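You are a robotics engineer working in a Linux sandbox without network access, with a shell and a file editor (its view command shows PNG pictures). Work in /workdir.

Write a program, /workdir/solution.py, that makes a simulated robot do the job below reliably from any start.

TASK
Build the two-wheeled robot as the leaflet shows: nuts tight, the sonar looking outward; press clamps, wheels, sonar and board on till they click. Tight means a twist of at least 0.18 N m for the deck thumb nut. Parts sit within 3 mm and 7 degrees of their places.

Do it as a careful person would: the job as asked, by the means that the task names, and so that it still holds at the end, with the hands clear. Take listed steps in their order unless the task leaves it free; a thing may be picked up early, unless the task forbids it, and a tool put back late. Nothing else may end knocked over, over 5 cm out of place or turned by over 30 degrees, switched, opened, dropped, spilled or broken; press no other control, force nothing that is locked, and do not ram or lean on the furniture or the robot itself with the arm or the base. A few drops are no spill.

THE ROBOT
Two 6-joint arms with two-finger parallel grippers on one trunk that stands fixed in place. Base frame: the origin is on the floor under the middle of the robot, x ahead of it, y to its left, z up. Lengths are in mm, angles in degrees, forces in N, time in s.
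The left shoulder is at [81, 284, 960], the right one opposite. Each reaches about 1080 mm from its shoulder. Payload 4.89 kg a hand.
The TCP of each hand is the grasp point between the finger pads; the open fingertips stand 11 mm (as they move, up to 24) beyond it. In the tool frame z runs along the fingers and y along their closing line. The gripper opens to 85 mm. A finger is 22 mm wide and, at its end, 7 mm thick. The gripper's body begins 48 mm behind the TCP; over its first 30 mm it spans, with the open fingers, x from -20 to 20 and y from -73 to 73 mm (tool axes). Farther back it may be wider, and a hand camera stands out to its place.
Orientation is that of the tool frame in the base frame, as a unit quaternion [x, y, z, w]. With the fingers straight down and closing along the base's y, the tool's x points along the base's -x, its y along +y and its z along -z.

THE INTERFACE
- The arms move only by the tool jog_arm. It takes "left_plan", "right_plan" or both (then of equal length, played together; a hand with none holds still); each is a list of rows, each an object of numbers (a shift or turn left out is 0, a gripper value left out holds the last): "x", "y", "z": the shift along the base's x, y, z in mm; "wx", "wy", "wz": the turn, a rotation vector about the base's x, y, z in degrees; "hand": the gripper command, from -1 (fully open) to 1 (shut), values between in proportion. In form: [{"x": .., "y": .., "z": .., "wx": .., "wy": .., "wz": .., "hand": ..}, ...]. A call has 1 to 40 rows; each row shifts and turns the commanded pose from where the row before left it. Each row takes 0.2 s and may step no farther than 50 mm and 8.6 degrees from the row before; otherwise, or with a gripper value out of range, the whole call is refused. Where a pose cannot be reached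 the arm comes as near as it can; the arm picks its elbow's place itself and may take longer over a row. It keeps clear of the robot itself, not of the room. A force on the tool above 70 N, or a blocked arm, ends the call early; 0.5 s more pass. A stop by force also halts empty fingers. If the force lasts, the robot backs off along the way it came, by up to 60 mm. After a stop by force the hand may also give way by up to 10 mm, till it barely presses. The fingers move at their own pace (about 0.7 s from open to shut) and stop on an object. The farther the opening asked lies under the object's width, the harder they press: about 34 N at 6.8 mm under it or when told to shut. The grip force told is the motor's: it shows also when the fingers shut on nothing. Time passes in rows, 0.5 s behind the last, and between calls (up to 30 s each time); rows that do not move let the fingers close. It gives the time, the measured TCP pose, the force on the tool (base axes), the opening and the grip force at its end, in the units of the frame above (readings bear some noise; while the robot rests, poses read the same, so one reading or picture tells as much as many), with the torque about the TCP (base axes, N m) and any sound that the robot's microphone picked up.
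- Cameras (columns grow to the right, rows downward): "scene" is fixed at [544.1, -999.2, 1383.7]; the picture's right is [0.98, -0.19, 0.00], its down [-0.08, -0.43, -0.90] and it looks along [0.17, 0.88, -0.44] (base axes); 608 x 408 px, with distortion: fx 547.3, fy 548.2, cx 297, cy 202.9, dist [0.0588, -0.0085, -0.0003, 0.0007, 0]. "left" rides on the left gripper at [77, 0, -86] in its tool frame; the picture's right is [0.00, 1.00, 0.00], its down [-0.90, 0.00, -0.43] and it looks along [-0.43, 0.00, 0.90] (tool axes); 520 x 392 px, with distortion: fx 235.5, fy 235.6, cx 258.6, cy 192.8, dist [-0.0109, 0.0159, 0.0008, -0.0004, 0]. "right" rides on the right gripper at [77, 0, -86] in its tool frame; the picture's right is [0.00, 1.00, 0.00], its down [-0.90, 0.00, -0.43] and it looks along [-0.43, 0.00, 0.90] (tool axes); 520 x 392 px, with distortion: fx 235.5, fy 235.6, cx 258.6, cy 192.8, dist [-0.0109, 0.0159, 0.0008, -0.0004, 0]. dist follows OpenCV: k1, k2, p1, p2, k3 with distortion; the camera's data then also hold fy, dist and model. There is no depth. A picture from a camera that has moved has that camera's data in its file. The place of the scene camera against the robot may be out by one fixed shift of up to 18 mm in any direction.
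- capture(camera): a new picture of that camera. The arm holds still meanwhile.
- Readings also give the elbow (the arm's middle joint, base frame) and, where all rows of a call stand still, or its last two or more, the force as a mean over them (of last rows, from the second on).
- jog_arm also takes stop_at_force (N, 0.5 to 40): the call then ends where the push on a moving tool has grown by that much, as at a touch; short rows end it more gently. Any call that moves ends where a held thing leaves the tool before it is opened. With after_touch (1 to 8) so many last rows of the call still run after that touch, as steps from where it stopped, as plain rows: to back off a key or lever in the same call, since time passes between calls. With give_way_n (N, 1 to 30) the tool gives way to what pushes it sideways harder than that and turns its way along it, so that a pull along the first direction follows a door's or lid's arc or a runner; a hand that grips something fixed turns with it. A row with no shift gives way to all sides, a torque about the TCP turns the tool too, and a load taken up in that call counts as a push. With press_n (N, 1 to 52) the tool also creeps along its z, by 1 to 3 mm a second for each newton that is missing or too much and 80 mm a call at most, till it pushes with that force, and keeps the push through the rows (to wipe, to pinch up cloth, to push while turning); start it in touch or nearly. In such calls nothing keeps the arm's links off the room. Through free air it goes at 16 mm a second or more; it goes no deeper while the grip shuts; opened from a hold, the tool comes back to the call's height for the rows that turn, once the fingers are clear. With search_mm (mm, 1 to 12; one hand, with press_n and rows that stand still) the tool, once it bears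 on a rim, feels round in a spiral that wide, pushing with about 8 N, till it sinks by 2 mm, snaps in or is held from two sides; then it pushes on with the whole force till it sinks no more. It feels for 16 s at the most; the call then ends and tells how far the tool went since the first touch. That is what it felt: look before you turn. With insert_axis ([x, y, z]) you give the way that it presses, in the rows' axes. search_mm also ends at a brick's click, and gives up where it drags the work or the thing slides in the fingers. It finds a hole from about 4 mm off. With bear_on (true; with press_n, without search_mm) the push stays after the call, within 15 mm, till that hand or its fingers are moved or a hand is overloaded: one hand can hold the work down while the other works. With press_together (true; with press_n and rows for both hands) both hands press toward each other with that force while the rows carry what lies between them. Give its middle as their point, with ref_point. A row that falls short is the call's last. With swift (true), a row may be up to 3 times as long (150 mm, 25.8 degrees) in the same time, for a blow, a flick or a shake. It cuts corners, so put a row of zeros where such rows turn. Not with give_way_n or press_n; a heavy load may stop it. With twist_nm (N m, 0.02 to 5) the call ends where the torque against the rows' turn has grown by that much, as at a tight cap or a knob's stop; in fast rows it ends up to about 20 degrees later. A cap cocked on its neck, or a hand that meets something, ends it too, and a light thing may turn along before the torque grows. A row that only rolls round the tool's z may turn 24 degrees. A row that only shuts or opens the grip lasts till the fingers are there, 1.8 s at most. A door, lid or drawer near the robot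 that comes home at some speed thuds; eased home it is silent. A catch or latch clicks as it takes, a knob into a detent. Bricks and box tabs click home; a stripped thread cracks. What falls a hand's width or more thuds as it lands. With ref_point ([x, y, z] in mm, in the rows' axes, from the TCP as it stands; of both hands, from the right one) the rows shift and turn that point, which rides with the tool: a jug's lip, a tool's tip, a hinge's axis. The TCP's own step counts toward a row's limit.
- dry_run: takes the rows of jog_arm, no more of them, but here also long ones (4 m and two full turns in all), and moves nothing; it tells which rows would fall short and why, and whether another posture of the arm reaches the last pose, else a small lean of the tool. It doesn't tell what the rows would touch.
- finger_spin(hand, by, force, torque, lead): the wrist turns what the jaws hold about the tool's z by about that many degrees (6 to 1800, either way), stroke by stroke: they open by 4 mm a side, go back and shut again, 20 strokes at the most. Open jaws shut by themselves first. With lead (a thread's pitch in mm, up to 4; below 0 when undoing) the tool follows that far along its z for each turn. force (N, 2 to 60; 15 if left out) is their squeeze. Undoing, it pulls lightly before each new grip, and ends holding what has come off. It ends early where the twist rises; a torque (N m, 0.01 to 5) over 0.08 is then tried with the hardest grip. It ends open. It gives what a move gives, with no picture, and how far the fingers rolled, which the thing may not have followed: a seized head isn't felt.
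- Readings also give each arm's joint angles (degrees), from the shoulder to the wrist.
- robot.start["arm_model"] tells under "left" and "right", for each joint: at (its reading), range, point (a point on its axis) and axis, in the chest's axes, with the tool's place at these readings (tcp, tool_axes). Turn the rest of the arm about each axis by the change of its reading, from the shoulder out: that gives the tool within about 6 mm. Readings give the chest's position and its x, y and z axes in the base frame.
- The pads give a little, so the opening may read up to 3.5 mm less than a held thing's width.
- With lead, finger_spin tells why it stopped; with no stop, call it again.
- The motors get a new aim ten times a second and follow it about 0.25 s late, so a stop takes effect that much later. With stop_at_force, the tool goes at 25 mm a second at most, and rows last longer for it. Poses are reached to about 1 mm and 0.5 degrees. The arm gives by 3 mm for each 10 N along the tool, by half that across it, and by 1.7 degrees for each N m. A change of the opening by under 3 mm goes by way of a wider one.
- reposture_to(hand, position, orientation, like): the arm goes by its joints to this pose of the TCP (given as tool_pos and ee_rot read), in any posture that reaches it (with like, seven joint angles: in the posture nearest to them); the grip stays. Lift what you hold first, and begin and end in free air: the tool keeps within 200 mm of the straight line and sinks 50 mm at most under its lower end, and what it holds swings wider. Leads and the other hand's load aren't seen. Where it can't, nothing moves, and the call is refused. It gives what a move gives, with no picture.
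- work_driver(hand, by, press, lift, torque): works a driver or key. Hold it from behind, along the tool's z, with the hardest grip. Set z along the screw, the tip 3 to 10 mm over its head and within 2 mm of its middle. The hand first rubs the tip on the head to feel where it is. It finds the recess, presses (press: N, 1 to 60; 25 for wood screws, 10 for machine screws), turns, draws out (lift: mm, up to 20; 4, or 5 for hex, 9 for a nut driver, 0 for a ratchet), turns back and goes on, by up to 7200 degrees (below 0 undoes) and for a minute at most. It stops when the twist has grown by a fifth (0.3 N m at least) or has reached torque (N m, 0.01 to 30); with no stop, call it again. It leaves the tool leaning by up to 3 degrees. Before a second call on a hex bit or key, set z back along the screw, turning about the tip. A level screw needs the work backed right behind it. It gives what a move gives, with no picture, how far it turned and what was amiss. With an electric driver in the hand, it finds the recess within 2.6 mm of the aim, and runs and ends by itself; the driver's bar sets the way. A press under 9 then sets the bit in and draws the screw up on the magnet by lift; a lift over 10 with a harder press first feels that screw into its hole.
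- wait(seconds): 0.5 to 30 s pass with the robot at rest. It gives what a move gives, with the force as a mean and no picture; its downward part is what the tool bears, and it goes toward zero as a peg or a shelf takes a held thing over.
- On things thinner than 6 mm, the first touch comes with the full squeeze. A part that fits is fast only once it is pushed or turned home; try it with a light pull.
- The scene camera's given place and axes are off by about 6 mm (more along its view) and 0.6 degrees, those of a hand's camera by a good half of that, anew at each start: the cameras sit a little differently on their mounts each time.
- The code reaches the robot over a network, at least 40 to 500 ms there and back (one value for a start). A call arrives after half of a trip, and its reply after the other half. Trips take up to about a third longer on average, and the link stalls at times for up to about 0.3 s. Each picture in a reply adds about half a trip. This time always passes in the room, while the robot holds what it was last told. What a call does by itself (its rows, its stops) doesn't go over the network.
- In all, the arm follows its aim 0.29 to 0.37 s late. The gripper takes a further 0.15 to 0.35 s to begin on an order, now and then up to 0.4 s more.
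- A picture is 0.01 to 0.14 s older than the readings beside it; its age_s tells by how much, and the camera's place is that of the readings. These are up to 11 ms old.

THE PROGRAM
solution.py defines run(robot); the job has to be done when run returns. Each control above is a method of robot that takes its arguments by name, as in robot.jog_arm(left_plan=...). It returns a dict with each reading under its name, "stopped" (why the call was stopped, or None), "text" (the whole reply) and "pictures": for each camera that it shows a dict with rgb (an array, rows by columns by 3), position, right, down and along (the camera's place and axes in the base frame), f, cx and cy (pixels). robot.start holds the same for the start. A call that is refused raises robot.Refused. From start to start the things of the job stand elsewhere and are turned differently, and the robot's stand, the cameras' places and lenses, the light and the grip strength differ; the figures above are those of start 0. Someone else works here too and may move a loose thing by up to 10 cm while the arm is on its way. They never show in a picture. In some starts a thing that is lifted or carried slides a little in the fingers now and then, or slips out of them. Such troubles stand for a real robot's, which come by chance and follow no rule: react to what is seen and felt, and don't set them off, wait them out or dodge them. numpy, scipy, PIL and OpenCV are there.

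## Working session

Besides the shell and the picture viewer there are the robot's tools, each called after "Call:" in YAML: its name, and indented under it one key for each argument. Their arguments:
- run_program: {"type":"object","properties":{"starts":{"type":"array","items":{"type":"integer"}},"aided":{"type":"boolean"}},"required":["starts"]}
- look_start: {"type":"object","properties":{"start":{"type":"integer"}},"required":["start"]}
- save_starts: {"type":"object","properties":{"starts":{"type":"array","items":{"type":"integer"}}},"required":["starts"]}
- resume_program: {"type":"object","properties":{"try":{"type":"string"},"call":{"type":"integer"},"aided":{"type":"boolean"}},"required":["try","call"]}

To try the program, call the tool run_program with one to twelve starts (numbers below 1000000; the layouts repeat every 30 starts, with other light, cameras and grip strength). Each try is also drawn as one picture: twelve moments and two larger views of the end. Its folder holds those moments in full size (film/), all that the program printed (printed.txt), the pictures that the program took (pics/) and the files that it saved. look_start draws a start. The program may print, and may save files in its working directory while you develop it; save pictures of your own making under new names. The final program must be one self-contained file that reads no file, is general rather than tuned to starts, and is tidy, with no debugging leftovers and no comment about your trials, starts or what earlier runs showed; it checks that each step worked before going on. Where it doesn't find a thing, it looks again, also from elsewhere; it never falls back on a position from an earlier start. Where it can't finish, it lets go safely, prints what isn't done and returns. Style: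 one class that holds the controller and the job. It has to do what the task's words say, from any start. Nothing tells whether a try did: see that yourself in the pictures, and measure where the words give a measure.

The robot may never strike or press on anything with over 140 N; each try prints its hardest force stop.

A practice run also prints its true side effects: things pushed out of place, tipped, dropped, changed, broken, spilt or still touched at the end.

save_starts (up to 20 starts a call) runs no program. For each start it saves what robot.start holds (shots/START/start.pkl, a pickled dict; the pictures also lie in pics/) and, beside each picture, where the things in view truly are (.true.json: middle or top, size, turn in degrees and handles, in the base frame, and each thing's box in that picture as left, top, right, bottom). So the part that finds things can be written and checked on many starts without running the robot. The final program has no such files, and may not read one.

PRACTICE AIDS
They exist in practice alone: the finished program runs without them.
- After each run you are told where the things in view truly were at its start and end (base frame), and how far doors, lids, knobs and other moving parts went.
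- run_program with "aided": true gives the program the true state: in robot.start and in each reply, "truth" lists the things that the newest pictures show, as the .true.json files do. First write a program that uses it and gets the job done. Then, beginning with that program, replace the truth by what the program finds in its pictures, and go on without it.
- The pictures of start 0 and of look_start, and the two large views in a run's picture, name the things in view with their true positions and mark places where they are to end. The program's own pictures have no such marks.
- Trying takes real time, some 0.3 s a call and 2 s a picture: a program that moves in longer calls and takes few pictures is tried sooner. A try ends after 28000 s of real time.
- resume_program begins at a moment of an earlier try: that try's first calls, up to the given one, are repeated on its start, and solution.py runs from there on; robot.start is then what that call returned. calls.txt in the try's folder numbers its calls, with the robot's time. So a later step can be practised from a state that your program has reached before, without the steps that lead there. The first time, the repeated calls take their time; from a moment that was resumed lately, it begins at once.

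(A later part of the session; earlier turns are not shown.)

View /workdir/runs/037_start2011/film.png

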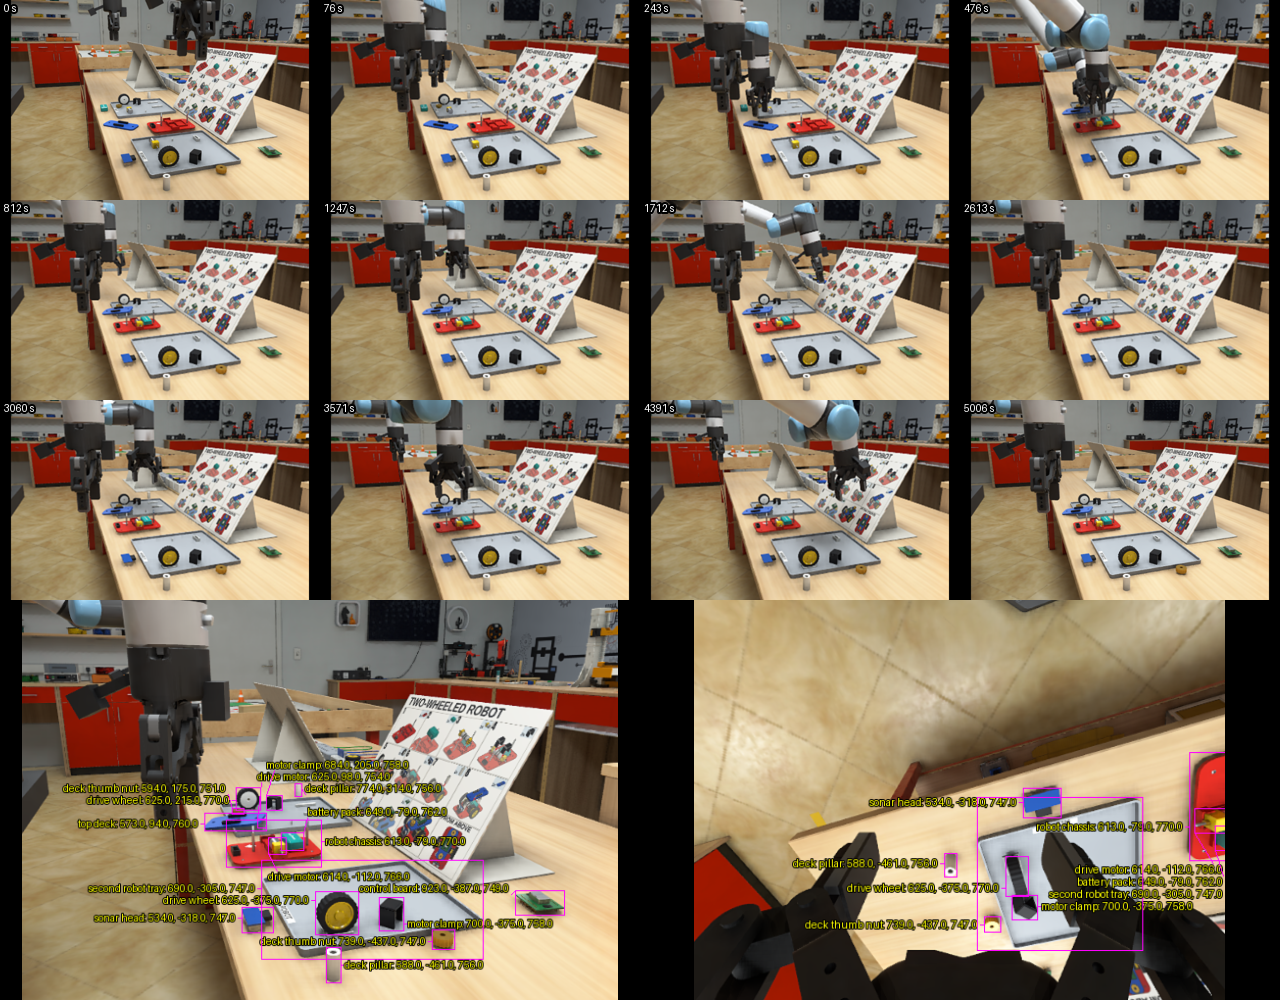

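```bash
cd /workdir && cat src/b_vis.py
```

```text
# ---------------------------------------------------------------- pictures

def make_view(picture, hand, tool, width):
    """A picture with its lens data and its share of burnt-out pixels; the camera's pose is filled in by the caller."""
    rgb = np.asarray(picture['rgb'], np.uint8)
    lab = cv2.GaussianBlur(cv2.cvtColor(rgb / np.float32(255), cv2.COLOR_RGB2Lab), (0, 0), 0.6)
    left, _, right = np.linalg.svd(np.c_[picture['right'], picture['down'], picture['along']])
    lens = np.array([[picture['f'], 0, picture['cx']], [0, picture.get('fy', picture['f']), picture['cy']], [0, 0, 1]])
    return Record(hand=hand, rgb=rgb, lab=lab, lens=lens, distortion=np.array(picture.get('dist', np.zeros(5)), float),
                  told=pose(picture['position'], left @ right), told_tool=tool, fingers=hand_model(round(width), False),
                  glare=(rgb.min(2) > 245).mean(), other_hand=[], camera=None, tool=None, masks=None)


def project(view, points):
    q = (points - view.camera[:3, 3]) @ view.camera[:3, :3]
    x, y = np.clip(q[:, :2] / np.maximum(q[:, 2:], 1), -2, 2).T
    k1, k2, p1, p2, _ = view.distortion
    r = x * x + y * y
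    gain = 1 + k1 * r + k2 * r * r
    bent = np.c_[x * gain + 2 * p1 * x * y + p2 * (r + 2 * x * x), y * gain + p1 * (r + 2 * y * y) + 2 * p2 * x * y]
    return bent * view.lens.diagonal()[:2] + view.lens[:2, 2]


def in_sight(view, points, blockers=()):
    """Which points lie in the picture and are hidden neither by the hands nor by a blocker."""
    pixels, eye = project(view, points), view.camera[:3, 3]
    seen = ((pixels > 3) & (pixels < np.array(view.lab.shape[1::-1]) - 4)).all(1)
    way = points - eye
    for blocker in [body(view.fingers, view.tool), *view.other_hand, *blockers]:
        to = middle_of(blocker) - eye
        along = np.clip(way @ to / (way * way).sum(1), 0, 1)
        near = seen & (np.linalg.norm(along[:, None] * way - to, axis=1) < blocker.shape.radius)
        if near.any():
            back = inverse(blocker.T)
            seen[near] = ~hides(blocker.shape, moved(back, points[near]), moved(back, eye))
    return seen


def visible_edges(view, shape, T, blockers):
    """The model's edge points that show in the picture, and which of them lie on an outline."""
    sight = moved(inverse(T), view.camera[:3, 3]) - shape.points
    left, right = (sight * shape.left).sum(1) > 0, (sight * shape.right).sum(1) > 0
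    which = np.flatnonzero((left != right) | (shape.sharp & left & right))
    which = which[in_sight(view, moved(T, shape.points[which]), [body(shape, T), *blockers])]
    return which, (left != right)[which]


def match_edges(view, shape, T, which, reach):
    """Seeks the picture's edge across each model edge, within about the reach (pixels).

    Gives the points, the pixels per mm of their motion across the edge, the offsets found and the edges' strengths.
    """
    points = moved(T, shape.points[which])
    pixels = project(view, points)
    slopes = np.stack([project(view, points + 0.1 * axis) - pixels for axis in (EX, EY, EZ)], 2) / 0.1
    along = unit(np.einsum('nij,nj->ni', slopes, shape.tangents[which] @ T[:3, :3].T))
    across = along[:, ::-1] * (1, -1)
    offsets = np.arange(-np.ceil(2.5 * reach + 1), np.ceil(2.5 * reach + 1) + 0.1, 0.5)
    line = pixels[:, None] + offsets[:, None] * across[:, None]
    profile = sum(cv2.remap(view.lab, (line + k * along[:, None]).astype(np.float32), None, cv2.INTER_CUBIC,
                            borderMode=cv2.BORDER_REPLICATE) for k in (-1, 0, 1)) / 3
    change = np.linalg.norm(profile[:, 2:] - profile[:, :-2], axis=2)
    before, peak, after = change[:, :-2], change[:, 1:-1], change[:, 2:]
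    merit = peak * (peak > before) * (peak >= after) * np.exp(-0.5 * (offsets[2:-2] / reach) ** 2)
    best = np.arange(len(which)), merit.argmax(1)
    bend = np.minimum(before[best] - 2 * peak[best] + after[best], -1e-6)
    found = offsets[2:-2][best[1]] + np.clip(0.25 * (before[best] - after[best]) / bend, -0.5, 0.5)
    return points, np.einsum('ni,nij->nj', across, slopes), found, peak[best] * (merit[best] > 0)


def motion_rows(points, slopes, frame):
    """Pixels of edge motion for each mm and degree that the points shift and turn in a frame."""
    return np.c_[slopes @ frame[:3, :3], np.radians(np.cross(points - frame[:3, 3], slopes)) @ frame[:3, :3]]


def robust_step(rows, offsets, strengths, reach, values, spread):
    """The change of the values that best explains the offsets; the values are expected within the spread of zero."""
    step, prior = np.zeros(len(values)), 1 / np.asarray(spread, float) ** 2
    for _ in range(5):
        weights = np.minimum(strengths / 10, 1) ** 2 / (1 + ((offsets - rows @ step) / (0.4 * reach)) ** 2) / reach ** 2
        step = np.linalg.solve(rows.T @ (rows * weights[:, None]) + np.diag(prior), rows.T @ (weights * offsets) - prior * values)
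    return step


def fit(shape, T, views, spread, blockers=(), reaches=(3, 2, 1.5, 1, 1), axes=np.eye(3)):
    """Moves a model onto the edges in the views. The spread tells how free it is along and about the axes."""
    frame, values, start = pose(moved(T, shape.middle), axes), np.zeros(6), T
    for i, reach in enumerate(reaches):
        if i % 3 == 0:
            shown = [(view, visible_edges(view, shape, T, blockers)[0]) for view in views]
        found = [match_edges(view, shape, T, which, reach) for view, which in shown if len(which)]
        if not found:
            break
        points, slopes, offsets, strengths = map(np.concatenate, zip(*found))
        rows = motion_rows(points, slopes, frame @ pose(values[:3]))
        values = values + robust_step(rows, offsets, strengths, reach, values, spread)
        T = frame @ twist(values) @ inverse(frame) @ start
    return T


def aim(view, errors):
    """Sets a view's camera and tool, given its hand's errors: six of the camera's mount, three of the arm's readings."""
    to_table = pose(errors[6:] - TABLE_HEIGHT * EZ)
    view.camera, view.tool = to_table @ view.told @ twist(errors[:6]), to_table @ view.told_tool


def view_from(view, tool):
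    """The view, without its picture, that the same camera would have with the tool at another pose."""
    return Record(**{**vars(view), 'tool': tool, 'camera': tool @ inverse(view.tool) @ view.camera})


def calibrate(views, errors, things):
    """Finds both hands' errors (2 x 9) from pictures of things that stand flat on the table, and corrects the things' poses."""
    spread = np.r_[np.tile([3, 3, 5, 0.4, 0.4, 0.4, 0.5, 0.5, 1], 2), np.full(3 * len(things), 9)]
    for reach in (4, 4, 3, 3, 2, 2, 1.5, 1, 1):
        found = []
        for view, (i, thing) in itertools.product(views, enumerate(things)):
            side = HANDS.index(view.hand)
            aim(view, errors[side])
            which = visible_edges(view, thing.shape, thing.T, [])[0]
            if len(which):
                points, slopes, offsets, strengths = match_edges(view, thing.shape, thing.T, which, reach)
                rows = np.zeros((len(which), len(spread)))
                rows[:, 9 * side:9 * side + 9] = -np.c_[motion_rows(points, slopes, view.camera), slopes]
                rows[:, 18 + 3 * i:21 + 3 * i] = motion_rows(points, slopes, thing.T)[:, [0, 1, 5]]
                found.append((rows, offsets, strengths))
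        step = robust_step(*map(np.concatenate, zip(*found)), reach, np.r_[errors.ravel(), np.zeros(3 * len(things))], spread)
        errors = errors + step[:18].reshape(2, 9)
        for thing, (x, y, yaw) in zip(things, step[18:].reshape(-1, 3)):
            thing.T = thing.T @ shift(x, y) @ turn(EZ, yaw)
    for view in views:
        aim(view, errors[HANDS.index(view.hand)])
    return errors


# ---------------------------------------------------------------- finding things

def merit_of(found):
    return found.merit


def colour_masks(view):
    """Which pixels have each of the models' colours, judged against the table's wood, and which are free of the fingers."""
    if view.masks is None:
        rgb = cv2.GaussianBlur(view.rgb / np.float32(255), (0, 0), 0.7)
        log = np.log(rgb + 0.04)
        red, blue, value = log[..., 0] - log[..., 1], log[..., 2] - log[..., 1], rgb.max(2)
        warmth, chroma, hue = red - blue, np.hypot(red, blue), np.degrees(np.arctan2(blue, red)) % 360
        wood = (warmth > 0.15) & (abs(red - 0.15) < 0.15) & (blue > -0.5) & (value > 0.35)
        wood_warmth, light = (np.median(warmth[wood]), np.median(value[wood])) if wood.mean() > 0.05 else (0.35, 0.8)
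        pale = (warmth < 0.6 * wood_warmth) & (chroma < 0.25) & (value > 0.4 * light)
        bright = rgb[..., 2] - cv2.medianBlur((rgb[..., 2] * 255).astype(np.uint8), 31) / 255 > 0.05
        yellow = (blue < -0.2 - 0.6 * wood_warmth) & (abs(hue - 283) < 22)
        rings = [cv2.circle(np.zeros((2 * r + 1,) * 2, np.uint8), (r, r), r, 1) for r in (3, 5, 8)]
        bore = np.max([cv2.erode(rgb.mean(2), kernel) for kernel in rings], 0) > rgb.mean(2) + 0.08
        covered = np.zeros(value.shape, np.uint8)
        for corners, _ in view.fingers.solids:
            cv2.fillConvexPoly(covered, cv2.convexHull(project(view, moved(view.tool, corners)).astype(np.int32)), 1)
        view.masks = {
            'red': (red > 0.5) & (abs(blue) < 0.5 * red), 'teal': (chroma > 0.25) & (abs(hue - 182) < 18),
            'green': (chroma > 0.25) & (abs(hue - 222) < 22), 'blue': (chroma > 0.3) & (abs(hue - 130) < 30),
            'yellow': yellow, 'brass': yellow | (bright & (value > 0.93)), 'black': value < 0.5 * light,
            'grey': pale, 'paper': pale | ~wood, 'white': bright & (chroma < 0.25), 'bore': bore,
            'free': cv2.dilate(covered, np.ones((9, 9), np.uint8)) == 0}
    return view.masks


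def colour_map(views, colour, height, area):
    """For each cell of a level plane, the share of the views that see the colour there."""
    x, y = np.meshgrid(np.arange(*area[0], CELL), np.arange(*area[1], CELL), indexing='ij')
    cells = np.stack([x, y, np.full(x.shape, height)], 2)
    votes, voters = 0, 0
    for view in views:
        pixels = project(view, cells.reshape(-1, 3)).reshape(*x.shape, 2).astype(np.float32)
        masks = colour_masks(view)
        voters = voters + cv2.remap(np.float32(masks['free']), pixels, None, cv2.INTER_LINEAR)
        votes = votes + cv2.remap(np.float32(masks['free'] & masks[colour]), pixels, None, cv2.INTER_LINEAR)
    return cells, (votes / np.maximum(voters, min(len(views), 2))).astype(np.float32)


def best_matches(cells, shares, outline, yaws, count):
    """The poses in a colour map where the outline is best filled, with little of the colour around it."""
    half = int(np.linalg.norm(outline, axis=1).max() / CELL) + 7
    replies = []
    for yaw in yaws:
        inside = np.zeros((2 * half + 1,) * 2, np.uint8)
        corners = (outline @ turn(EZ, yaw)[:2, :2].T)[:, ::-1] / CELL + half
        cv2.fillConvexPoly(inside, cv2.convexHull((corners * 16).astype(np.int32)), 1, shift=4)
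        around = cv2.dilate(inside, np.ones((11, 11), np.uint8)) - inside
        replies.append(cv2.filter2D(shares, -1, inside / inside.sum() - 0.6 * around / around.sum(), borderType=cv2.BORDER_REPLICATE))
    best, which, found = np.max(replies, 0), np.argmax(replies, 0), []
    while len(found) < count and best.max() > 0.15:
        i, j = np.unravel_index(best.argmax(), best.shape)
        found.append(shift(*cells[i, j, :2]) @ turn(EZ, yaws[which[i, j]]))
        cv2.circle(best, (int(j), int(i)), half - 3, 0, -1)
    return found


def edge_agreement(shape, T, view, blockers):
    """From 0 to 1: how well the model's edges show in a view; and how many of its edge points are in sight."""
    which, outline = visible_edges(view, shape, T, blockers)
    if len(which) < 5:
        return 0, 0
    _, _, offsets, strengths = match_edges(view, shape, T, which, 1)
    return np.average(np.minimum(strengths / 7, 1) * np.exp(-(offsets / 1.2) ** 2), weights=0.5 + outline), len(which)


def colour_hits(shape, T, view, blockers):
    """For spots of the model that are in sight: whether the view shows their colour."""
    spots, normals = moved(T, shape.spots), shape.normals @ T[:3, :3].T
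    lit = (shape.colours != 'white') | (normals[:, 2] > 0.5)
    shown = np.flatnonzero(lit & (((view.camera[:3, 3] - spots) * normals).sum(1) > 0))
    shown = shown[::1 + len(shown) // 150]
    shown = shown[in_sight(view, spots[shown], [body(shape, T), *blockers])]
    masks, pixels = colour_masks(view), project(view, spots[shown]).round().astype(int)
    return [masks[name][row, column] for name, (column, row) in zip(shape.colours[shown], pixels)]


def agreement(shape, T, views, blockers=()):
    """From 0 to 1: how well the model's edges and colours show in the views."""
    merit, weight = 0.0, 10.0
    for view in views:
        edges, count = edge_agreement(shape, T, view, blockers)
        hits = colour_hits(shape, T, view, blockers)
        merit += count * edges * min(1, 0.4 + np.mean(hits) if hits else 0.7)
        weight += count
    return merit / weight


def best_views(views, point, blockers, count):
    """The views that show a point best: near to it, without glare, and free of the fingers all round it."""
    around = point + np.array([[0, 0, 0], [15, 0, 0], [-15, 0, 0], [0, 15, 0], [0, -15, 0]])
    merits = [(1 - view.glare) * in_sight(view, around, blockers).mean() ** 2 / np.linalg.norm(view.camera[:3, 3] - point) for view in views]
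    return [views[i] for i in np.argsort(merits)[::-1][:count] if merits[i] > 0]


def free_map(views, colour, height, area, others):
    """A colour map without the places that other things explain."""
    cells, shares = colour_map(views, colour, height, area)
    for other in others:
        near = np.linalg.norm(cells - middle_of(other), axis=2) < other.shape.radius + 8
        large = other.shape.radius > 200
        if near.any() and (large or colour in other.shape.colours):
            shares[near] *= outside_by(other.shape, moved(inverse(other.T), cells[near] * (1, 1, not large))) > 5
    return cells, shares


def sinking(shape, T, others):
    """How deep a model sinks into the table or into one of the others."""
    depths = [-lowest(shape, T)]
    for other in others:
        relative = inverse(other.T) @ T
        depths += [-outside_by(other.shape, moved(relative, shape.probes)).min(), -outside_by(shape, moved(inverse(relative), other.shape.probes)).min()]
    return max(depths)


def close_fit(shape, T, views, others):
    T = fit(shape, T, views, (3, 3, 3, 5, 5, 8), others, (4, 3, 2, 1.5, 1, 1))
    return Record(T=T, merit=agreement(shape, T, views, others))


def polish(shape, found, views, others):
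    """Tries a doubtful fit again, tilted and raised, for as long as that does better."""
    nudges = [turn(axis, angle) for axis in (EX, EY, EZ) for angle in (-12, 12)] + [shift(z=-6), shift(z=6)]
    while found.merit < CONVINCING:
        middle = pose(moved(found.T, shape.middle))
        best = max((close_fit(shape, middle @ nudge @ inverse(middle) @ found.T, views, others) for nudge in nudges), key=merit_of)
        if best.merit < found.merit + 0.02:
            break
        found = best
    return found


def credit(kind, found, others):
    """A fit's merit, less what speaks against it: an unusual rest, floating, or taking another thing's room."""
    if any(other.shape is kind.shape and distance(other.T, found.T) < 14 for other in others):
        return 0
    usual = max((kind.rests[0] @ like)[2, :3] @ found.T[2, :3] for like in kind.likes) > 0.9
    depth = sinking(kind.shape, found.T, others)
    return found.merit - 0.08 * (not usual) - 0.1 * max(0, depth - kind.leeway + 1.5 * (not usual), -depth - 3)


def candidates(kind, mark, height, views, area, others):
    """Fits of a kind of thing where one of its marks shows, the likeliest places first, each with its best views."""
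    shape, rest, top = kind.shape, shift(z=height) @ mark.rest, mark.spots + height * EZ
    period = 360 // sum((rest @ like @ inverse(rest))[2, 2] > 0.99 for like in kind.likes)
    cells, shares = free_map(views, mark.colour, np.median(top[:, 2]), area, others)
    for place in best_matches(cells, shares, top[:, :2] - top[:, :2].mean(0), range(0, min(period, 180), 15), 7):
        near = best_views(views, moved(place, top.mean(0) * EZ), others, 4)
        starts = [place @ turn(EZ, yaw) @ shift(*-top[:, :2].mean(0)) @ rest for yaw in range(0, period, 180 if shape.radius > 50 else 30)]
        rough = [fit(shape, T, near[:3], (5, 5, 3, 3, 3, 12), others, (4, 3, 2)) for T in starts]
        rough.sort(key=lambda T: -agreement(shape, T, near, others))
        yield max((close_fit(shape, T, near, others) for T in rough[:2]), key=merit_of), near


def search(kind, views, area, others, heights=(2,)):
    """The fit of a kind of thing within an area that the views bear out best, or None."""
    def rated(found):
        return Record(T=found.T, merit=credit(kind, found, others))

    doubtful = []
    for height, mark in itertools.product(heights, kind.marks):
        for found, near in candidates(kind, mark, height, views, area, others):
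            if rated(found).merit > CONVINCING:
                return rated(found)
            doubtful.append((found, near))
    doubtful.sort(key=lambda pair: -pair[0].merit - rated(pair[0]).merit)
    fits = [polish(kind.shape, found, near, others) for found, near in doubtful[:3]] + [found for found, _ in doubtful]
    return max((found for found in map(rated, fits) if found.merit > kind.believable), key=merit_of, default=None)


def levelled(kind, found, views, others):
    """The fit laid flat in its nearest rest, if the views bear that out as well."""
    up = max(((rest @ like)[2, :3] for rest in kind.rests for like in kind.likes), key=lambda up: up @ found.T[2, :3])
    middle = pose(moved(found.T, kind.shape.middle))
    T = middle @ swing(found.T[:3, :3] @ up, EZ) @ inverse(middle) @ found.T
    T = fit(kind.shape, T, views, (2, 2, 2, 1e-3, 1e-3, 4), others, (1.5, 1, 1))
    flat = Record(T=T, merit=agreement(kind.shape, T, views, others))
    return flat if flat.merit > found.merit - 0.025 else found


def yellow_side_found(shape, T, views, others):
    """Of a wheel's pose and its reverse, which have the same edges, the one whose colours show."""
    return max((T @ half for half in HALF), key=lambda T: np.mean([0, *itertools.chain(*(colour_hits(shape, T, view, others) for view in views))]))


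def slid_fit(part, pads, views, others):
    """The pose of a held part, which may have slid or turned between the pads."""
    def merit(T):
        edges = [edge_agreement(part.shape, T, view, others)[0] + 0.05 for view in views]
        return np.sqrt(np.prod(edges)) - 0.005 * np.linalg.norm(rotation_vector(inverse(part.T) @ T))

    slides = [shift(x, 0, z) @ turn(EY, angle) for x in (-3, 0, 3) for z in (-4, 0, 5) for angle in (-12, 0, 12)]
    fits = [fit(part.shape, pads @ slide @ inverse(pads) @ part.T, views, (2, 0.3, 3, 1, 6, 1), others, axes=pads[:3, :3]) for slide in slides]
    best = max(fits, key=merit)
    return best if merit(best) > merit(part.T) + 0.08 else part.T


def flat_fit(shape, T, views, others=(), reaches=(5, 4, 3, 2, 2, 1.5, 1, 1)):
    """Fits a thing that stands flat on the table."""
    T = fit(shape, flattened(T), views, (9, 9, 1e-3, 1e-3, 1e-3, 6), others, reaches)
    return Record(shape=shape, T=T, merit=agreement(shape, T, views, others))


def find_trays(views, area):
    """The left and the right tray: the best pair that lies side by side."""
    places = best_matches(*colour_map(views, 'grey', TRAY_FLOOR, area), rectangle(125, 110, 1), range(-15, 16, 5), 5)
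    left, right = ([flat_fit(MODELS[f'{hand} tray'], T, views) for T in places] for hand in HANDS)
    pairs = [(a, b) for a in left for b in right if a.T[1, 3] - b.T[1, 3] > 300 and abs(a.T[0, 3] - b.T[0, 3]) < 130]
    return max(pairs, key=lambda pair: pair[0].merit + pair[1].merit, default=None)


def find_leaflet(views, middle):
    """The leaflet, which stands behind the middle of the trays."""
    cells, shares = colour_map(views, 'paper', 2, ((middle[0] + 126, middle[0] + 340), both(420, middle[1])))
    shares[0] = 0
    places = best_matches(cells, shares, box((0, 60), both(215), [0])[:, :2], range(-12, 13, 3), 3)
    fits = [flat_fit(MODELS['leaflet'], T @ shift(x, y), views) for T in places for x in (-10, 4) for y in (-10, 10)]
    return max(fits, key=merit_of, default=None)
```

```bash
cd /workdir && cat src/c_plan.py; ls dev; cat dev/hook.py
```

```text
# ---------------------------------------------------------------- reach and clearance

def arm_layout(hand, place, along):
    """For places of the TCP and directions of the fingers: the axis of the wrist's middle joint,
    the end of the forearm, and how far that is from the shoulder."""
    shoulder = np.array([60, 420 * SIDES[hand], 220])
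    wrist = place - 242 * along - shoulder
    radius = np.maximum(np.hypot(wrist[..., 0], wrist[..., 1]), 135)
    bearing = np.arctan2(wrist[..., 1], wrist[..., 0]) + SIDES[hand] * np.arcsin(134 / radius)
    normal = np.stack([-np.sin(bearing), np.cos(bearing), 0 * bearing], -1)
    axis = unit(np.cross(along, normal))
    forearm = wrist - 100 * axis + 134 * SIDES[hand] * normal
    return axis, shoulder + forearm, np.linalg.norm(forearm, axis=-1)


def roll_of(hand, T):
    """The angle of the wrist's last joint."""
    axis = arm_layout(hand, T[..., :3, 3], T[..., :3, 2])[0]
    return np.degrees(np.arctan2((axis * T[..., :3, 1]).sum(-1) * -1, (axis * T[..., :3, 0]).sum(-1) * -1))


def tool_at(hand, place, along, roll):
    x = moved(turn(along, -roll), -arm_layout(hand, place, along)[0])
    return pose(place, np.c_[x, np.cross(along, x), along])


def effort(hand, T):
    """How awkward tool poses are for an arm; infinite where it does not reach them."""
    stretch, roll = arm_layout(hand, T[..., :3, 3], T[..., :3, 2])[2], abs(roll_of(hand, T))
    lean = np.degrees(np.arccos(np.clip(-T[..., 2, 2], -1, 1)))
    reached = (stretch > 240) & (stretch < 803) & (roll < 160) & (lean < 53) & (T[..., 1, 3] * SIDES[hand] > -280)
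    return np.where(reached, lean / 20 + np.maximum(stretch - 770, 0) / 40 + stretch / 1000 + (roll / 200) ** 2, np.inf)


def apart(shape, T, things, enough):
    """The least distance from a model to the things, or what is enough if it is more."""
    least, back = enough, inverse(T)
    if things:
        distances = outside_by(shape, moved(back, np.array([middle_of(thing) for thing in things])))
        for thing, far in zip(things, distances):
            if least > 0 and far < thing.shape.radius + least:
                least = min(least, outside_by(shape, moved(back @ thing.T, thing.shape.probes)).min(),
                            outside_by(thing.shape, moved(inverse(thing.T) @ T, shape.probes)).min())
    return least


def gap(shape, T, things, enough):
    """The same, with the table as one of the things."""
    return apart(shape, T, things, min(enough, lowest(shape, T)))


def arm_gap(hand, T, things):
    """The least distance from the wrist's joints to the table and the things."""
    axis, forearm, _ = arm_layout(hand, T[:3, 3], T[:3, 2])
    joints = np.array([forearm, T[:3, 3] - 242 * T[:3, 2] - 100 * axis])
    return min([joints[:, 2].min()] + [outside_by(thing.shape, moved(inverse(thing.T), joints)).min() for thing in things]) - 65


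def best_stance(hand, tools, efforts, width, things, spares, bound=np.inf):
    """The cheapest of the tool poses at which the fingers can close on a width, and open by one of the spares."""
    best = None
    for i in np.argsort(efforts):
        T = tools[i]
        if efforts[i] >= bound:
            break
        if gap(hand_model(round(width + 3.5), True), T, things, 2) < 1.1 or arm_gap(hand, T, things) < 10:
            continue
        for rank, spare in enumerate(spares):
            fingers = hand_model(round(width + spare), True)
            cost = efforts[i] + 0.5 * rank + 0.6 * (4 - gap(fingers, shift(z=3) @ T, things, 4))
            if cost < bound and gap(fingers, T, things, 2) >= 1.1:
                best, bound = Record(T=T, like=i, opening=width + spare, cost=cost), cost
    return best


def goal_at(T, hands=HANDS, reserved=()):
    """A pose for a thing, with the hands that may bring it there and the room that they must leave free."""
    return Record(T=T, hands=hands, reserved=reserved)


def plan_move(thing, goal, others):
    """The best hand and grip to take a thing from where it is to a goal, or None."""
    kind, options, best, bound = thing.kind, [], None, np.inf
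    at_start, at_goal = [thing, *others], [body(kind.shape, goal.T), *goal.reserved, *others]
    for hand in goal.hands:
        picks, puts = thing.T @ kind.tools, goal.T @ kind.tools
        for grip, *stances in zip(kind.grips, picks, effort(hand, picks), puts, effort(hand, puts)):
            options.append((grip.cost + stances[1].min() + stances[3].min(), hand, grip, *stances))
    for least, hand, grip, picks, pick_efforts, puts, put_efforts in sorted(options, key=lambda option: option[0]):
        if least >= bound:
            break
        pick = best_stance(hand, picks, pick_efforts, grip.width, at_start, (16, 11, 7), bound - least + pick_efforts.min())
        put = pick and best_stance(hand, puts, put_efforts, grip.width, at_goal, (10, 6), bound - grip.cost - pick.cost)
        if put:
            bound = grip.cost + pick.cost + put.cost
            best = Record(hand=hand, grip=grip, pick=pick, put=put, cost=bound)
    return best


def can_be_gripped(thing, others):
    return plan_move(thing, goal_at(thing.T), others) is not None


def leaning(bearing, lean):
    """The direction of fingers that lean from the vertical and point toward a bearing."""
    return moved(turn(EZ, bearing) @ turn(EY, -lean), -EZ)


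def watching_poses(view, thing, eye, blockers):
    """Tool poses from which the view's hand sees a thing well, and from another side than an eye does; the best first."""
    point, hand, rated = middle_of(thing), view.hand, []
    probes = moved(thing.T, thing.shape.probes[::1 + len(thing.shape.probes) // 25])
    for bearing, far, height, lean, roll in itertools.product(range(0, 181, 30), (65, 100, 135), (15, 50), (20, 45), range(-140, 141, 70)):
        bearing *= -SIDES[hand]
        T = tool_at(hand, point - far * leaning(bearing, 90) + height * EZ, leaning(bearing, lean), roll)
        if np.isfinite(effort(hand, T)):
            trial = view_from(view, T)
            ray = point - trial.camera[:3, 3]
            spread = np.linalg.norm(np.cross(unit(ray), unit(point - eye)))
            rated.append((in_sight(trial, probes, blockers).mean() * spread / np.linalg.norm(ray), T))
    return [T for merit, T in sorted(rated, key=lambda pair: -pair[0]) if merit > 0.001]


def pressing_poses(hand, points):
    """Tool poses at which an edge of the shut fingertips rests on one of the points, the wrist on its own side; the handiest first."""
    fingers, tools = hand_model(0, False), []
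    for point, bearing, lean, roll in itertools.product(points, range(0, 181, 15), (10, 20, 30, 40, 50), turns(EZ, 4)):
        T = turn(EZ, -SIDES[hand] * bearing) @ turn(EY, 180 - lean) @ roll
        corners = moved(T, fingers.corners)
        tools.append(pose(point - corners[corners[:, 2] < corners[:, 2].min() + 0.1].mean(0)) @ T)
    efforts = effort(hand, np.array(tools))
    return [tools[i] for i in np.argsort(efforts) if np.isfinite(efforts[i])]


def backed_off(T):
    return shift(z=10) @ T @ shift(z=-25)


def free_spots(thing, middle, others):
    """Places on the table or in a tray with room all round for a thing, the handiest first."""
    room = model([(prism(circle(thing.shape.radius + 16), TRAY_FLOOR + 1.5, 60), None)], step=6)
    places = [middle + (x, y, 0) for x in range(-160, 101, 20) for y in range(-420, 421, 20)]
    places.sort(key=lambda place: np.linalg.norm(place - middle_of(thing)) + 1.2 * np.linalg.norm(place - (660, middle[1], 0)))
    taken = []
    for place in places:
        if (place[0] - thing.shape.radius > middle[0] - 190 and all(np.linalg.norm(place - other) > 35 for other in taken)
                and gap(room, pose(place), others, 1) > 0):
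            taken.append(place)
            in_tray = any(outside_by(other.shape, moved(inverse(other.T), place[None] + EZ))[0] < 0 for other in others)
            yield pose(place + EZ * TRAY_FLOOR * in_tray)


def plan_stopover(thing, goal, spots, others):
    """A pose at a free spot, and the move there, from which a thing can go on to its goal, if it has one."""
    def options(rest):
        for spot, yaw in itertools.product(spots, turns(EZ, 8)):
            T = spot @ yaw @ shift(*-moved(rest, thing.shape.middle)[:2]) @ rest
            plan = plan_move(thing, goal_at(T), others)
            onward = plan and (plan_move(Record(kind=thing.kind, shape=thing.shape, T=T), goal, others) if goal else plan)
            if onward:
                yield plan.cost + onward.cost, T, plan

    for rest in thing.kind.rests:
        found = list(itertools.islice(options(rest), 6))
        if found:
            return min(found, key=lambda option: option[0])[1:]
    return None, None
base.py
cal009.pkl
crops.py
det0.py
det1.py
det2.py
det3.py
det4.py
dims.py
ed.py
evalset.py
geo.py
held.py
holdtest.py
hook.py
lay.py
lib.py
mc.py
meas.pkl
measure.py
mk.sh
mkset.py
mont.py
nuttest.py
ov.py
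parts.py
pr.sh
set
sharp.py
src_final1
state.py
sum.py
survey_script.py
t1.py
tab.py
tr.sh
vis0.py
x1.py
x10.py
x11.py
x12.py
x13.py
x14.py
x2.py
x3.py
x4.py
x5.py
x6.py
x7.py
x8.py
x9.py
xl.py


# ---- development harness
import pickle, time, traceback
LOG = {'views': [], 'events': []}
_OUT = open('trace.txt', 'w')
def _p(*a): print(*a, file=_OUT, flush=True)
def _s(T): return '[%.1f %.1f %.1f|%.1f %.1f %.1f]' % (*T[:3, 3], *Rotation.from_matrix(T[:3, :3]).as_euler('xyz', degrees=True))
def _d(T): return '[%.2f %.2f %.2f|%.1f %.1f %.1f]' % (*T[:3, 3], *rotation_vector(T))
_NAMES = {'battery': 'pack', 'sonar': 'head'}
_search = search
def search(kind, views, *a):
    t = time.process_time(); f = _search(kind, views, *a); _p('  search', kind.name, len(views), f and ('%.2f' % f.merit, _s(f.T)), '%.0fs' % (time.process_time() - t)); return f
import warnings; warnings.simplefilter('ignore')
class Dev(Builder):
    n = 0; truth = {}
    def call(self, control, **a):
        self.n += 1; r = None
        try:
            r = Builder.call(self, control, **a); return r
        finally:
            R = self.readings
            if R.get('stopped') and (control != 'jog_arm' or 'force' not in R['stopped'] or 'stop_at_force' not in a): _p('   #%d stopped' % self.n, R['stopped'][:200], R.get('fingers rolled', ''))
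            if r and r.get('heard'): _p('   #%d heard' % self.n, r['heard'])
    def look(self, hand):
        v = Builder.look(self, hand); v.n = self.n
        LOG['views'].append(dict(n=self.n, hand=hand, tool=v.told_tool, width=self.width(hand), errors=self.errors.copy(), truth=self.readings.get('truth'),
            things=[(next(k for k, m in MODELS.items() if m is t.shape), t.T.copy(), getattr(t, 'seat', None) is not None) for t in self.others()],
            load=self.load and (self.load.part.kind.name, self.load.hold.copy()), other=(self.tool(other_hand(hand)), self.width(other_hand(hand)))))
        return v
    def tr(self, part):
        m = middle_of(part); L = [np.array(t['centre']) - (0, 0, 740) - m for t in self.readings.get('truth') or [] if t['name'].endswith(_NAMES.get(part.kind.name, part.kind.name))]
        return 'truth%s' % min(L, key=np.linalg.norm).round(1).tolist() if L else ''
    def survey(self):
        Builder.survey(self); _p('t%.0f survey' % self.readings['t'], self.errors.round(1).tolist(), self.middle.round())
        for p in self.parts: _p('   ', p.kind.name, _s(p.T))
    def refine(self, part, views):
        T = part.T; ok = Builder.refine(self, part, views)
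        if part is not self.chassis: _p('  #%d refine' % self.n, part.kind.name, ok, _s(part.T), 'd%.1f' % distance(T, part.T), ['%.2f' % agreement(part.shape, part.T, [v], self.others(part)) for v in views], self.tr(part))
        return ok
    def follow_chassis(self, views):
        T = self.chassis.T; ok = Builder.follow_chassis(self, views)
        _p('  #%d chassis' % self.n, ok, _d(inverse(T) @ self.chassis.T), '%.2f' % agreement(self.chassis.shape, self.chassis.T, views, self.others(self.chassis)), self.tr(self.chassis)); return ok
    def refine_hold(self, views):
        H = self.load.hold; m = self.load.part.shape.middle; Builder.refine_hold(self, views); G = self.load.hold
        _p('  #%d hold' % self.n, (moved(G, m) - moved(H, m)).round(2).tolist(), rotation_vector(G @ inverse(H)).round(1).tolist(), ['%.2f' % agreement(self.load.part.shape, self.load.part.T, [v], self.others(self.load.part)) for v in views], self.tr(self.load.part))
    def pick(self, part, plan, views):
        lean = lambda T: angle_between(T[:3, 2], -EZ)
        _p('  #%d pick' % self.n, part.kind.name, plan.hand, 'w%.0f g%.1f cost%.1f lean %.0f>%.0f roll %.0f>%.0f open %.0f>%.0f' % (plan.grip.width, plan.grip.cost, plan.cost, lean(plan.pick.T), lean(plan.put.T), roll_of(plan.hand, plan.pick.T), roll_of(plan.hand, plan.put.T), plan.pick.opening, plan.put.opening))
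        r = Builder.pick(self, part, plan, views)
        if r and part is self.chassis: _p('  weight', self.readings[plan.hand + '_ft_force'])
        return r
    def put_down(self, target):
        _p('  #%d put' % self.n, _s(target)); Builder.put_down(self, target)
    def feel(self, hand, goal, *a):
        r = Builder.feel(self, hand, goal, *a)
        if self.readings['stopped'] or self.load: _p('  #%d feel %.1f' % (self.n, r), (self.tool(hand) - goal)[:3, 3].round(1).tolist(), self.readings[hand + '_ft_force'], self.readings[hand + '_wrist_torque'], bool(self.readings['stopped']), self.width(hand))
        return r
    def press(self, hand, way):
        n = self.n; T = self.tool(hand); r = Builder.press(self, hand, way); _p('  #%d press' % self.n, r, self.n - n, '%.1f' % distance(T, self.tool(hand)), self.readings[hand + '_ft_force']); return r
    def steady(self, hand, *a):
        Builder.steady(self, hand, *a); _p('  #%d steady' % self.n, hand, _s(inverse(self.chassis.T) @ self.tool(hand)), self.readings[hand + '_ft_force'])
    def jog(self, hand, path, *a, **o):
        T = self.tool(hand); q = self.readings[hand + '_wrist_torque']; r = Builder.jog(self, hand, path, *a, **o)
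        if 'twist_nm' in o:
            _p('  #%d nip' % self.n, o['twist_nm'], r, 'turned %.1f' % rotation_vector(inverse(T) @ self.tool(hand))[2], q, self.readings[hand + '_wrist_torque'], self.readings[hand + '_ft_force'], self.width(hand))
            if STOP == 'quick': _p('    later', [self.robot.wait(seconds=0.5)[hand + '_wrist_torque'][2] for _ in range(3)])
        return r
    def grip_nut(self, nut, hand, roll):
        Builder.grip_nut(self, nut, hand, roll); _p('  #%d gripnut' % self.n, hand, roll, [(t['centre'][2], t['yaw']) for t in LOG['views'][-1]['truth'] or [] if t['name'].endswith(('nut', 'chassis'))])
    def stop_steadying(self):
        if self.holder: _p('  #%d unsteady' % self.n, self.readings[self.holder + '_ft_force'])
        Builder.stop_steadying(self)
    def persist(self, action, *a):
        def wrapped(*a):
            _p('t%.0f #%d' % (self.readings['t'], self.n), action.__name__, a[0].kind.name if a else '')
            try: return action(*a)
            except Setback as e: _p('  #%d SETBACK' % self.n, e); raise
        if STOP == 'quick' and a and a[0].kind.name not in ('pillar', 'deck', 'nut'): return
        if STOP and (a[0].kind.name if a else action.__name__) == STOP: raise Setback('stop')
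        return Builder.persist(self, wrapped, *a)
def run(robot):
    t0 = time.time(); d = Dev(robot)
    try: d.build()
    except Exception: _p(traceback.format_exc()); print(traceback.format_exc()[-600:])
    _p('end t%.0f calls %d pics %d real %.0f cpu %.0f' % (d.readings['t'], d.n, len(LOG['views']), time.time() - t0, time.process_time()))
    pickle.dump(LOG, open('log.pkl', 'wb'))
```

```bash
cd /workdir && cat dev/lib.py | head -60; cat dev/mont.py; ls runs/037_start2011/pics | grep png | awk -F_ '$1+0>185 && $1+0<260' | sort -n | tr '\n' ' '
```

```text
import sys,json,glob,pickle,time
exec(''.join(open(f).read() for f in sorted(glob.glob('/workdir/src/[a-c]_*.py'))))
def load(f,width=85,mount=np.zeros(6),bias=np.zeros(3)):
    c=json.load(open(f+'.json')); c['rgb']=cv2.imread(f+'.png')[:,:,::-1]
    v=make_view(c,c.get('hand') or 'right',pose(c['tcp'],np.array(c['R'])),c.get('width',width)); v.c=c; v.name=f
    place(v,mount,bias); return v
def place(v,mount,bias):
    S=pose(bias-EZ*TABLE_HEIGHT); v.camera=S@v.told@twist(mount); v.tool=S@v.told_tool
def overlay(v,items,sc=3,crop=None,fingers=False,block=()):
    im=cv2.resize(np.ascontiguousarray(v.rgb[:,:,::-1]),None,fx=sc,fy=sc,interpolation=cv2.INTER_CUBIC); U=[]
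    for k,b0 in enumerate(items):
        sh,T=b0.shape,b0.T
        i,sil=visible_edges(v,sh,T,[b for j,b in enumerate(items) if j!=k]+list(block)); uv=project(v,moved(T,sh.points[i])); U.append(project(v,moved(T,sh.middle[None])))
        for p,q in zip((uv+.5)*sc-.5,sil): cv2.circle(im,(int(round(p[0])),int(round(p[1]))),1 if sc>1.5 else 0,(0,255,0) if q else (255,255,0),-1)
    if fingers:
        for V,_ in v.fingers.solids:
            cv2.polylines(im,[cv2.convexHull(((project(v,moved(v.tool,V))+.5)*sc).astype(np.int32))],True,(255,0,255),1)
    if crop:
        c=U[0][0]; im=cv2.getRectSubPix(im,(int(crop[0]*sc),int(crop[1]*sc)),(int(c[0]*sc),int(c[1]*sc)))
    return im
def grid(ims,cols):
    ims=list(ims)+[np.zeros_like(ims[0])]*(-len(ims)%cols)
    return np.vstack([np.hstack(ims[i:i+cols]) for i in range(0,len(ims),cols)])
def show(T): return T[:3,3].round(2).tolist(),Rotation.from_matrix(T[:3,:3]).as_euler('xyz',degrees=True).round(1).tolist()
KIND={'chassis':'chassis','motor':'motor','pillar':'pillar','pack':'battery','deck':'deck','clamp':'clamp','wheel':'wheel','nut':'nut','board':'board','head':'sonar','tray':'tray','leaflet':'leaflet'}
def truths(views):
    th={}
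    for v in views:
        for t in v.c.get('truth',[]):
            k=KIND.get(t['name'].split()[-1]); 
            if k: th[(k,tuple(t['centre']))]=t
    return [(k,t) for (k,_),t in th.items()]
def survey(run):
    V=[]
    for f in sorted(glob.glob(f'{run}/[sc][lr]*.png')):
        v=load(f[:-4]); v.hand='left' if f.split('/')[-1][1]=='l' else 'right'; v.survey=f.split('/')[-1][0]=='s'; V.append(v)
    return V
def from_truth(k,t):
    c=np.array(t['centre'])-[0,0,740]; y=t['yaw']
    if k=='tray': k='left tray' if 'first' in t['name'] else 'right tray'; return k,shift(*c[:2])@turn(EZ,y+90)
    R={'chassis':turn(EZ,y-90),'deck':turn(EZ,y+90),'board':turn(EZ,y+90),'clamp':turn(EZ,y+90),'battery':turn(EZ,y+90),'sonar':turn(EZ,y-90)@turn(EY,90),'leaflet':turn(EZ,y+90)}.get(k,np.eye(4))
    return k,pose(c)@R@pose(-MODELS[k].middle)

def _files(run): return sorted((f[:-4] for f in glob.glob(run+'/pics/*.png') if not f.split('/')[-1].startswith('000')),key=lambda f:int(f.split('/')[-1].split('_')[0]))
def _mk(m,f,cal=True):
    c=json.load(open(f+'.json')); c['rgb']=cv2.imread(f+'.png')[:,:,::-1]; c['truth']=m['truth'] or []
    v=make_view(c,m['hand'],m['tool'],m['width']); v.other_hand=[body(hand_model(round(m['other'][1]),True),m['other'][0])]; v.c=c; v.m=m; v.n=m['n']; v.name=f; aim(v,(m['errors'] if cal else np.zeros((2,9)))[HANDS.index(v.hand)]); return v
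def runviews(run,cal=True,count=None):
    L=pickle.load(open(run+'/log.pkl','rb'))['views']; F=_files(run); assert len(L)==len(F),(len(L),len(F))
    return [_mk(m,f,cal) for m,f in list(zip(L,F))[:count]]
def oneview(run,n):
    L=pickle.load(open(run+'/log.pkl','rb'))['views']; F=_files(run)
    return _mk(*min(zip(L,F),key=lambda p:abs(p[0]['n']-n)))
def known(v): return [body(MODELS[k],T) for k,T,_ in v.m['things']]
import sys,cv2,numpy as np
# usage: mont.py out cols scale files...
out,cols,sc=sys.argv[1],int(sys.argv[2]),float(sys.argv[3])
ims=[]
for f in sys.argv[4:]:
    crop=None
    if '@' in f:
        f,c=f.split('@'); crop=[int(v) for v in c.split(',')]
    import glob; f=glob.glob(f)[0]; im=cv2.imread(f)
    if crop: im=im[crop[1]:crop[3],crop[0]:crop[2]]
    im=cv2.resize(im,None,fx=sc,fy=sc,interpolation=cv2.INTER_CUBIC if sc>1 else cv2.INTER_AREA)
    cv2.putText(im,f[-28:],(3,12),0,0.4,(255,0,255),1)
    ims.append(im)
h=max(i.shape[0] for i in ims);w=max(i.shape[1] for i in ims)
rows=(len(ims)+cols-1)//cols
M=np.zeros((rows*h,cols*w,3),np.uint8)
for k,i in enumerate(ims):
    M[k//cols*h:k//cols*h+i.shape[0],k%cols*w:k%cols*w+i.shape[1]]=i
cv2.imwrite(out,M)
188_left.png 189_right.png 195_left.png 196_right.png 201_right.png 203_right.png 208_right.png 221_right.png 222_left.png 228_right.png 230_left.png 233_left.png 235_left.png 238_left.png 241_left.png 244_left.png 247_left.png 250_left.png 254_left.png 256_left.png 259_left.png 
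```

```bash
cd /workdir && P=runs/037_start2011/pics; python dev/mont.py /tmp/m.png 3 1 $P/230_left.png $P/233_left.png $P/235_left.png $P/238_left.png $P/241_left.png $P/244_left.png; cat $P/230_left.json; ls $P | grep png | awk -F_ '$1+0<190' | sort -n | tr '\n' ' '; cat dev/state.py | head -40
```

```text
{"position": [653.9, 3.8, 912.1], "right": [-0.8433, -0.3793, 0.3809], "down": [-0.4839, 0.8442, -0.2305], "along": [-0.234, -0.3786, -0.8955], "f": 235.5, "cx": 258.6, "cy": 192.8, "fy": 235.6, "dist": [-0.0109, 0.0159, 0.0008, -0.0004, 0], "model": "radial", "age_s": 0.044}000_left.png 000_right.png 000_scene.png 006_left.png 010_left.png 018_right.png 021_right.png 028_left.png 032_left.png 037_left.png 042_left.png 047_left.png 051_left.png 057_right.png 061_right.png 066_right.png 070_right.png 074_right.png 078_right.png 082_right.png 085_right.png 090_right.png 096_left.png 098_left.png 103_left.png 109_right.png 112_right.png 119_left.png 135_right.png 138_right.png 141_right.png 143_right.png 146_right.png 164_right.png 167_right.png 171_left.png 174_left.png 177_left.png 188_left.png 189_right.png # rebuild the Builder's knowledge at a logged view, for offline planning
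exec(open('/workdir/dev/lib.py').read()); exec(open('/workdir/src/d_job.py').read())
def state(run,n):
    L=pickle.load(open(glob.glob('/workdir/runs/*'+run+'*')[-1]+'/log.pkl','rb'))['views']; m=min(L,key=lambda m:abs(m['n']-n))
    b=Builder.__new__(Builder); b.fixtures=[]; b.parts=[]; b.steps=leaflet_steps(); b.load=None; b.attempt=0
    for k,T,seated in m['things']:
        if k in KINDS: b.parts.append(Record(kind=KINDS[k],shape=MODELS[k],T=T,seat=np.eye(4) if seated else None))
        else: b.fixtures.append(body(MODELS[k],T))
    b.chassis=b.parts[0]; b.work_place=b.chassis.T; b.middle=(b.fixtures[0].T[:3,3]+b.fixtures[1].T[:3,3])/2
    return b
def desc(plan):
    lean=lambda T: angle_between(T[:3,2],-EZ)
    return plan and (plan.hand,'w%.0f g%.1f cost%.1f lean %.0f>%.0f'%(plan.grip.width,plan.grip.cost,plan.cost,lean(plan.pick.T),lean(plan.put.T)))
def route(b,part,goal,depth=3,verbose=True):
    out=[]; T0=part.T
    for _ in range(depth):
        others=b.others(part); plan=plan_move(part,goal,others)
        if plan: out.append(('goal',desc(plan))); break
        if not can_be_gripped(part,others): out.append('blocked'); break
        spots=free_spots(part,b.middle,[*others,b.zone()]); spot,plan=plan_stopover(part,goal,list(itertools.islice(spots,12)),others)
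        if not plan: out.append('no stopover'); break
        out.append((show(spot),desc(plan))); part.T=spot
    part.T=T0; return out
```

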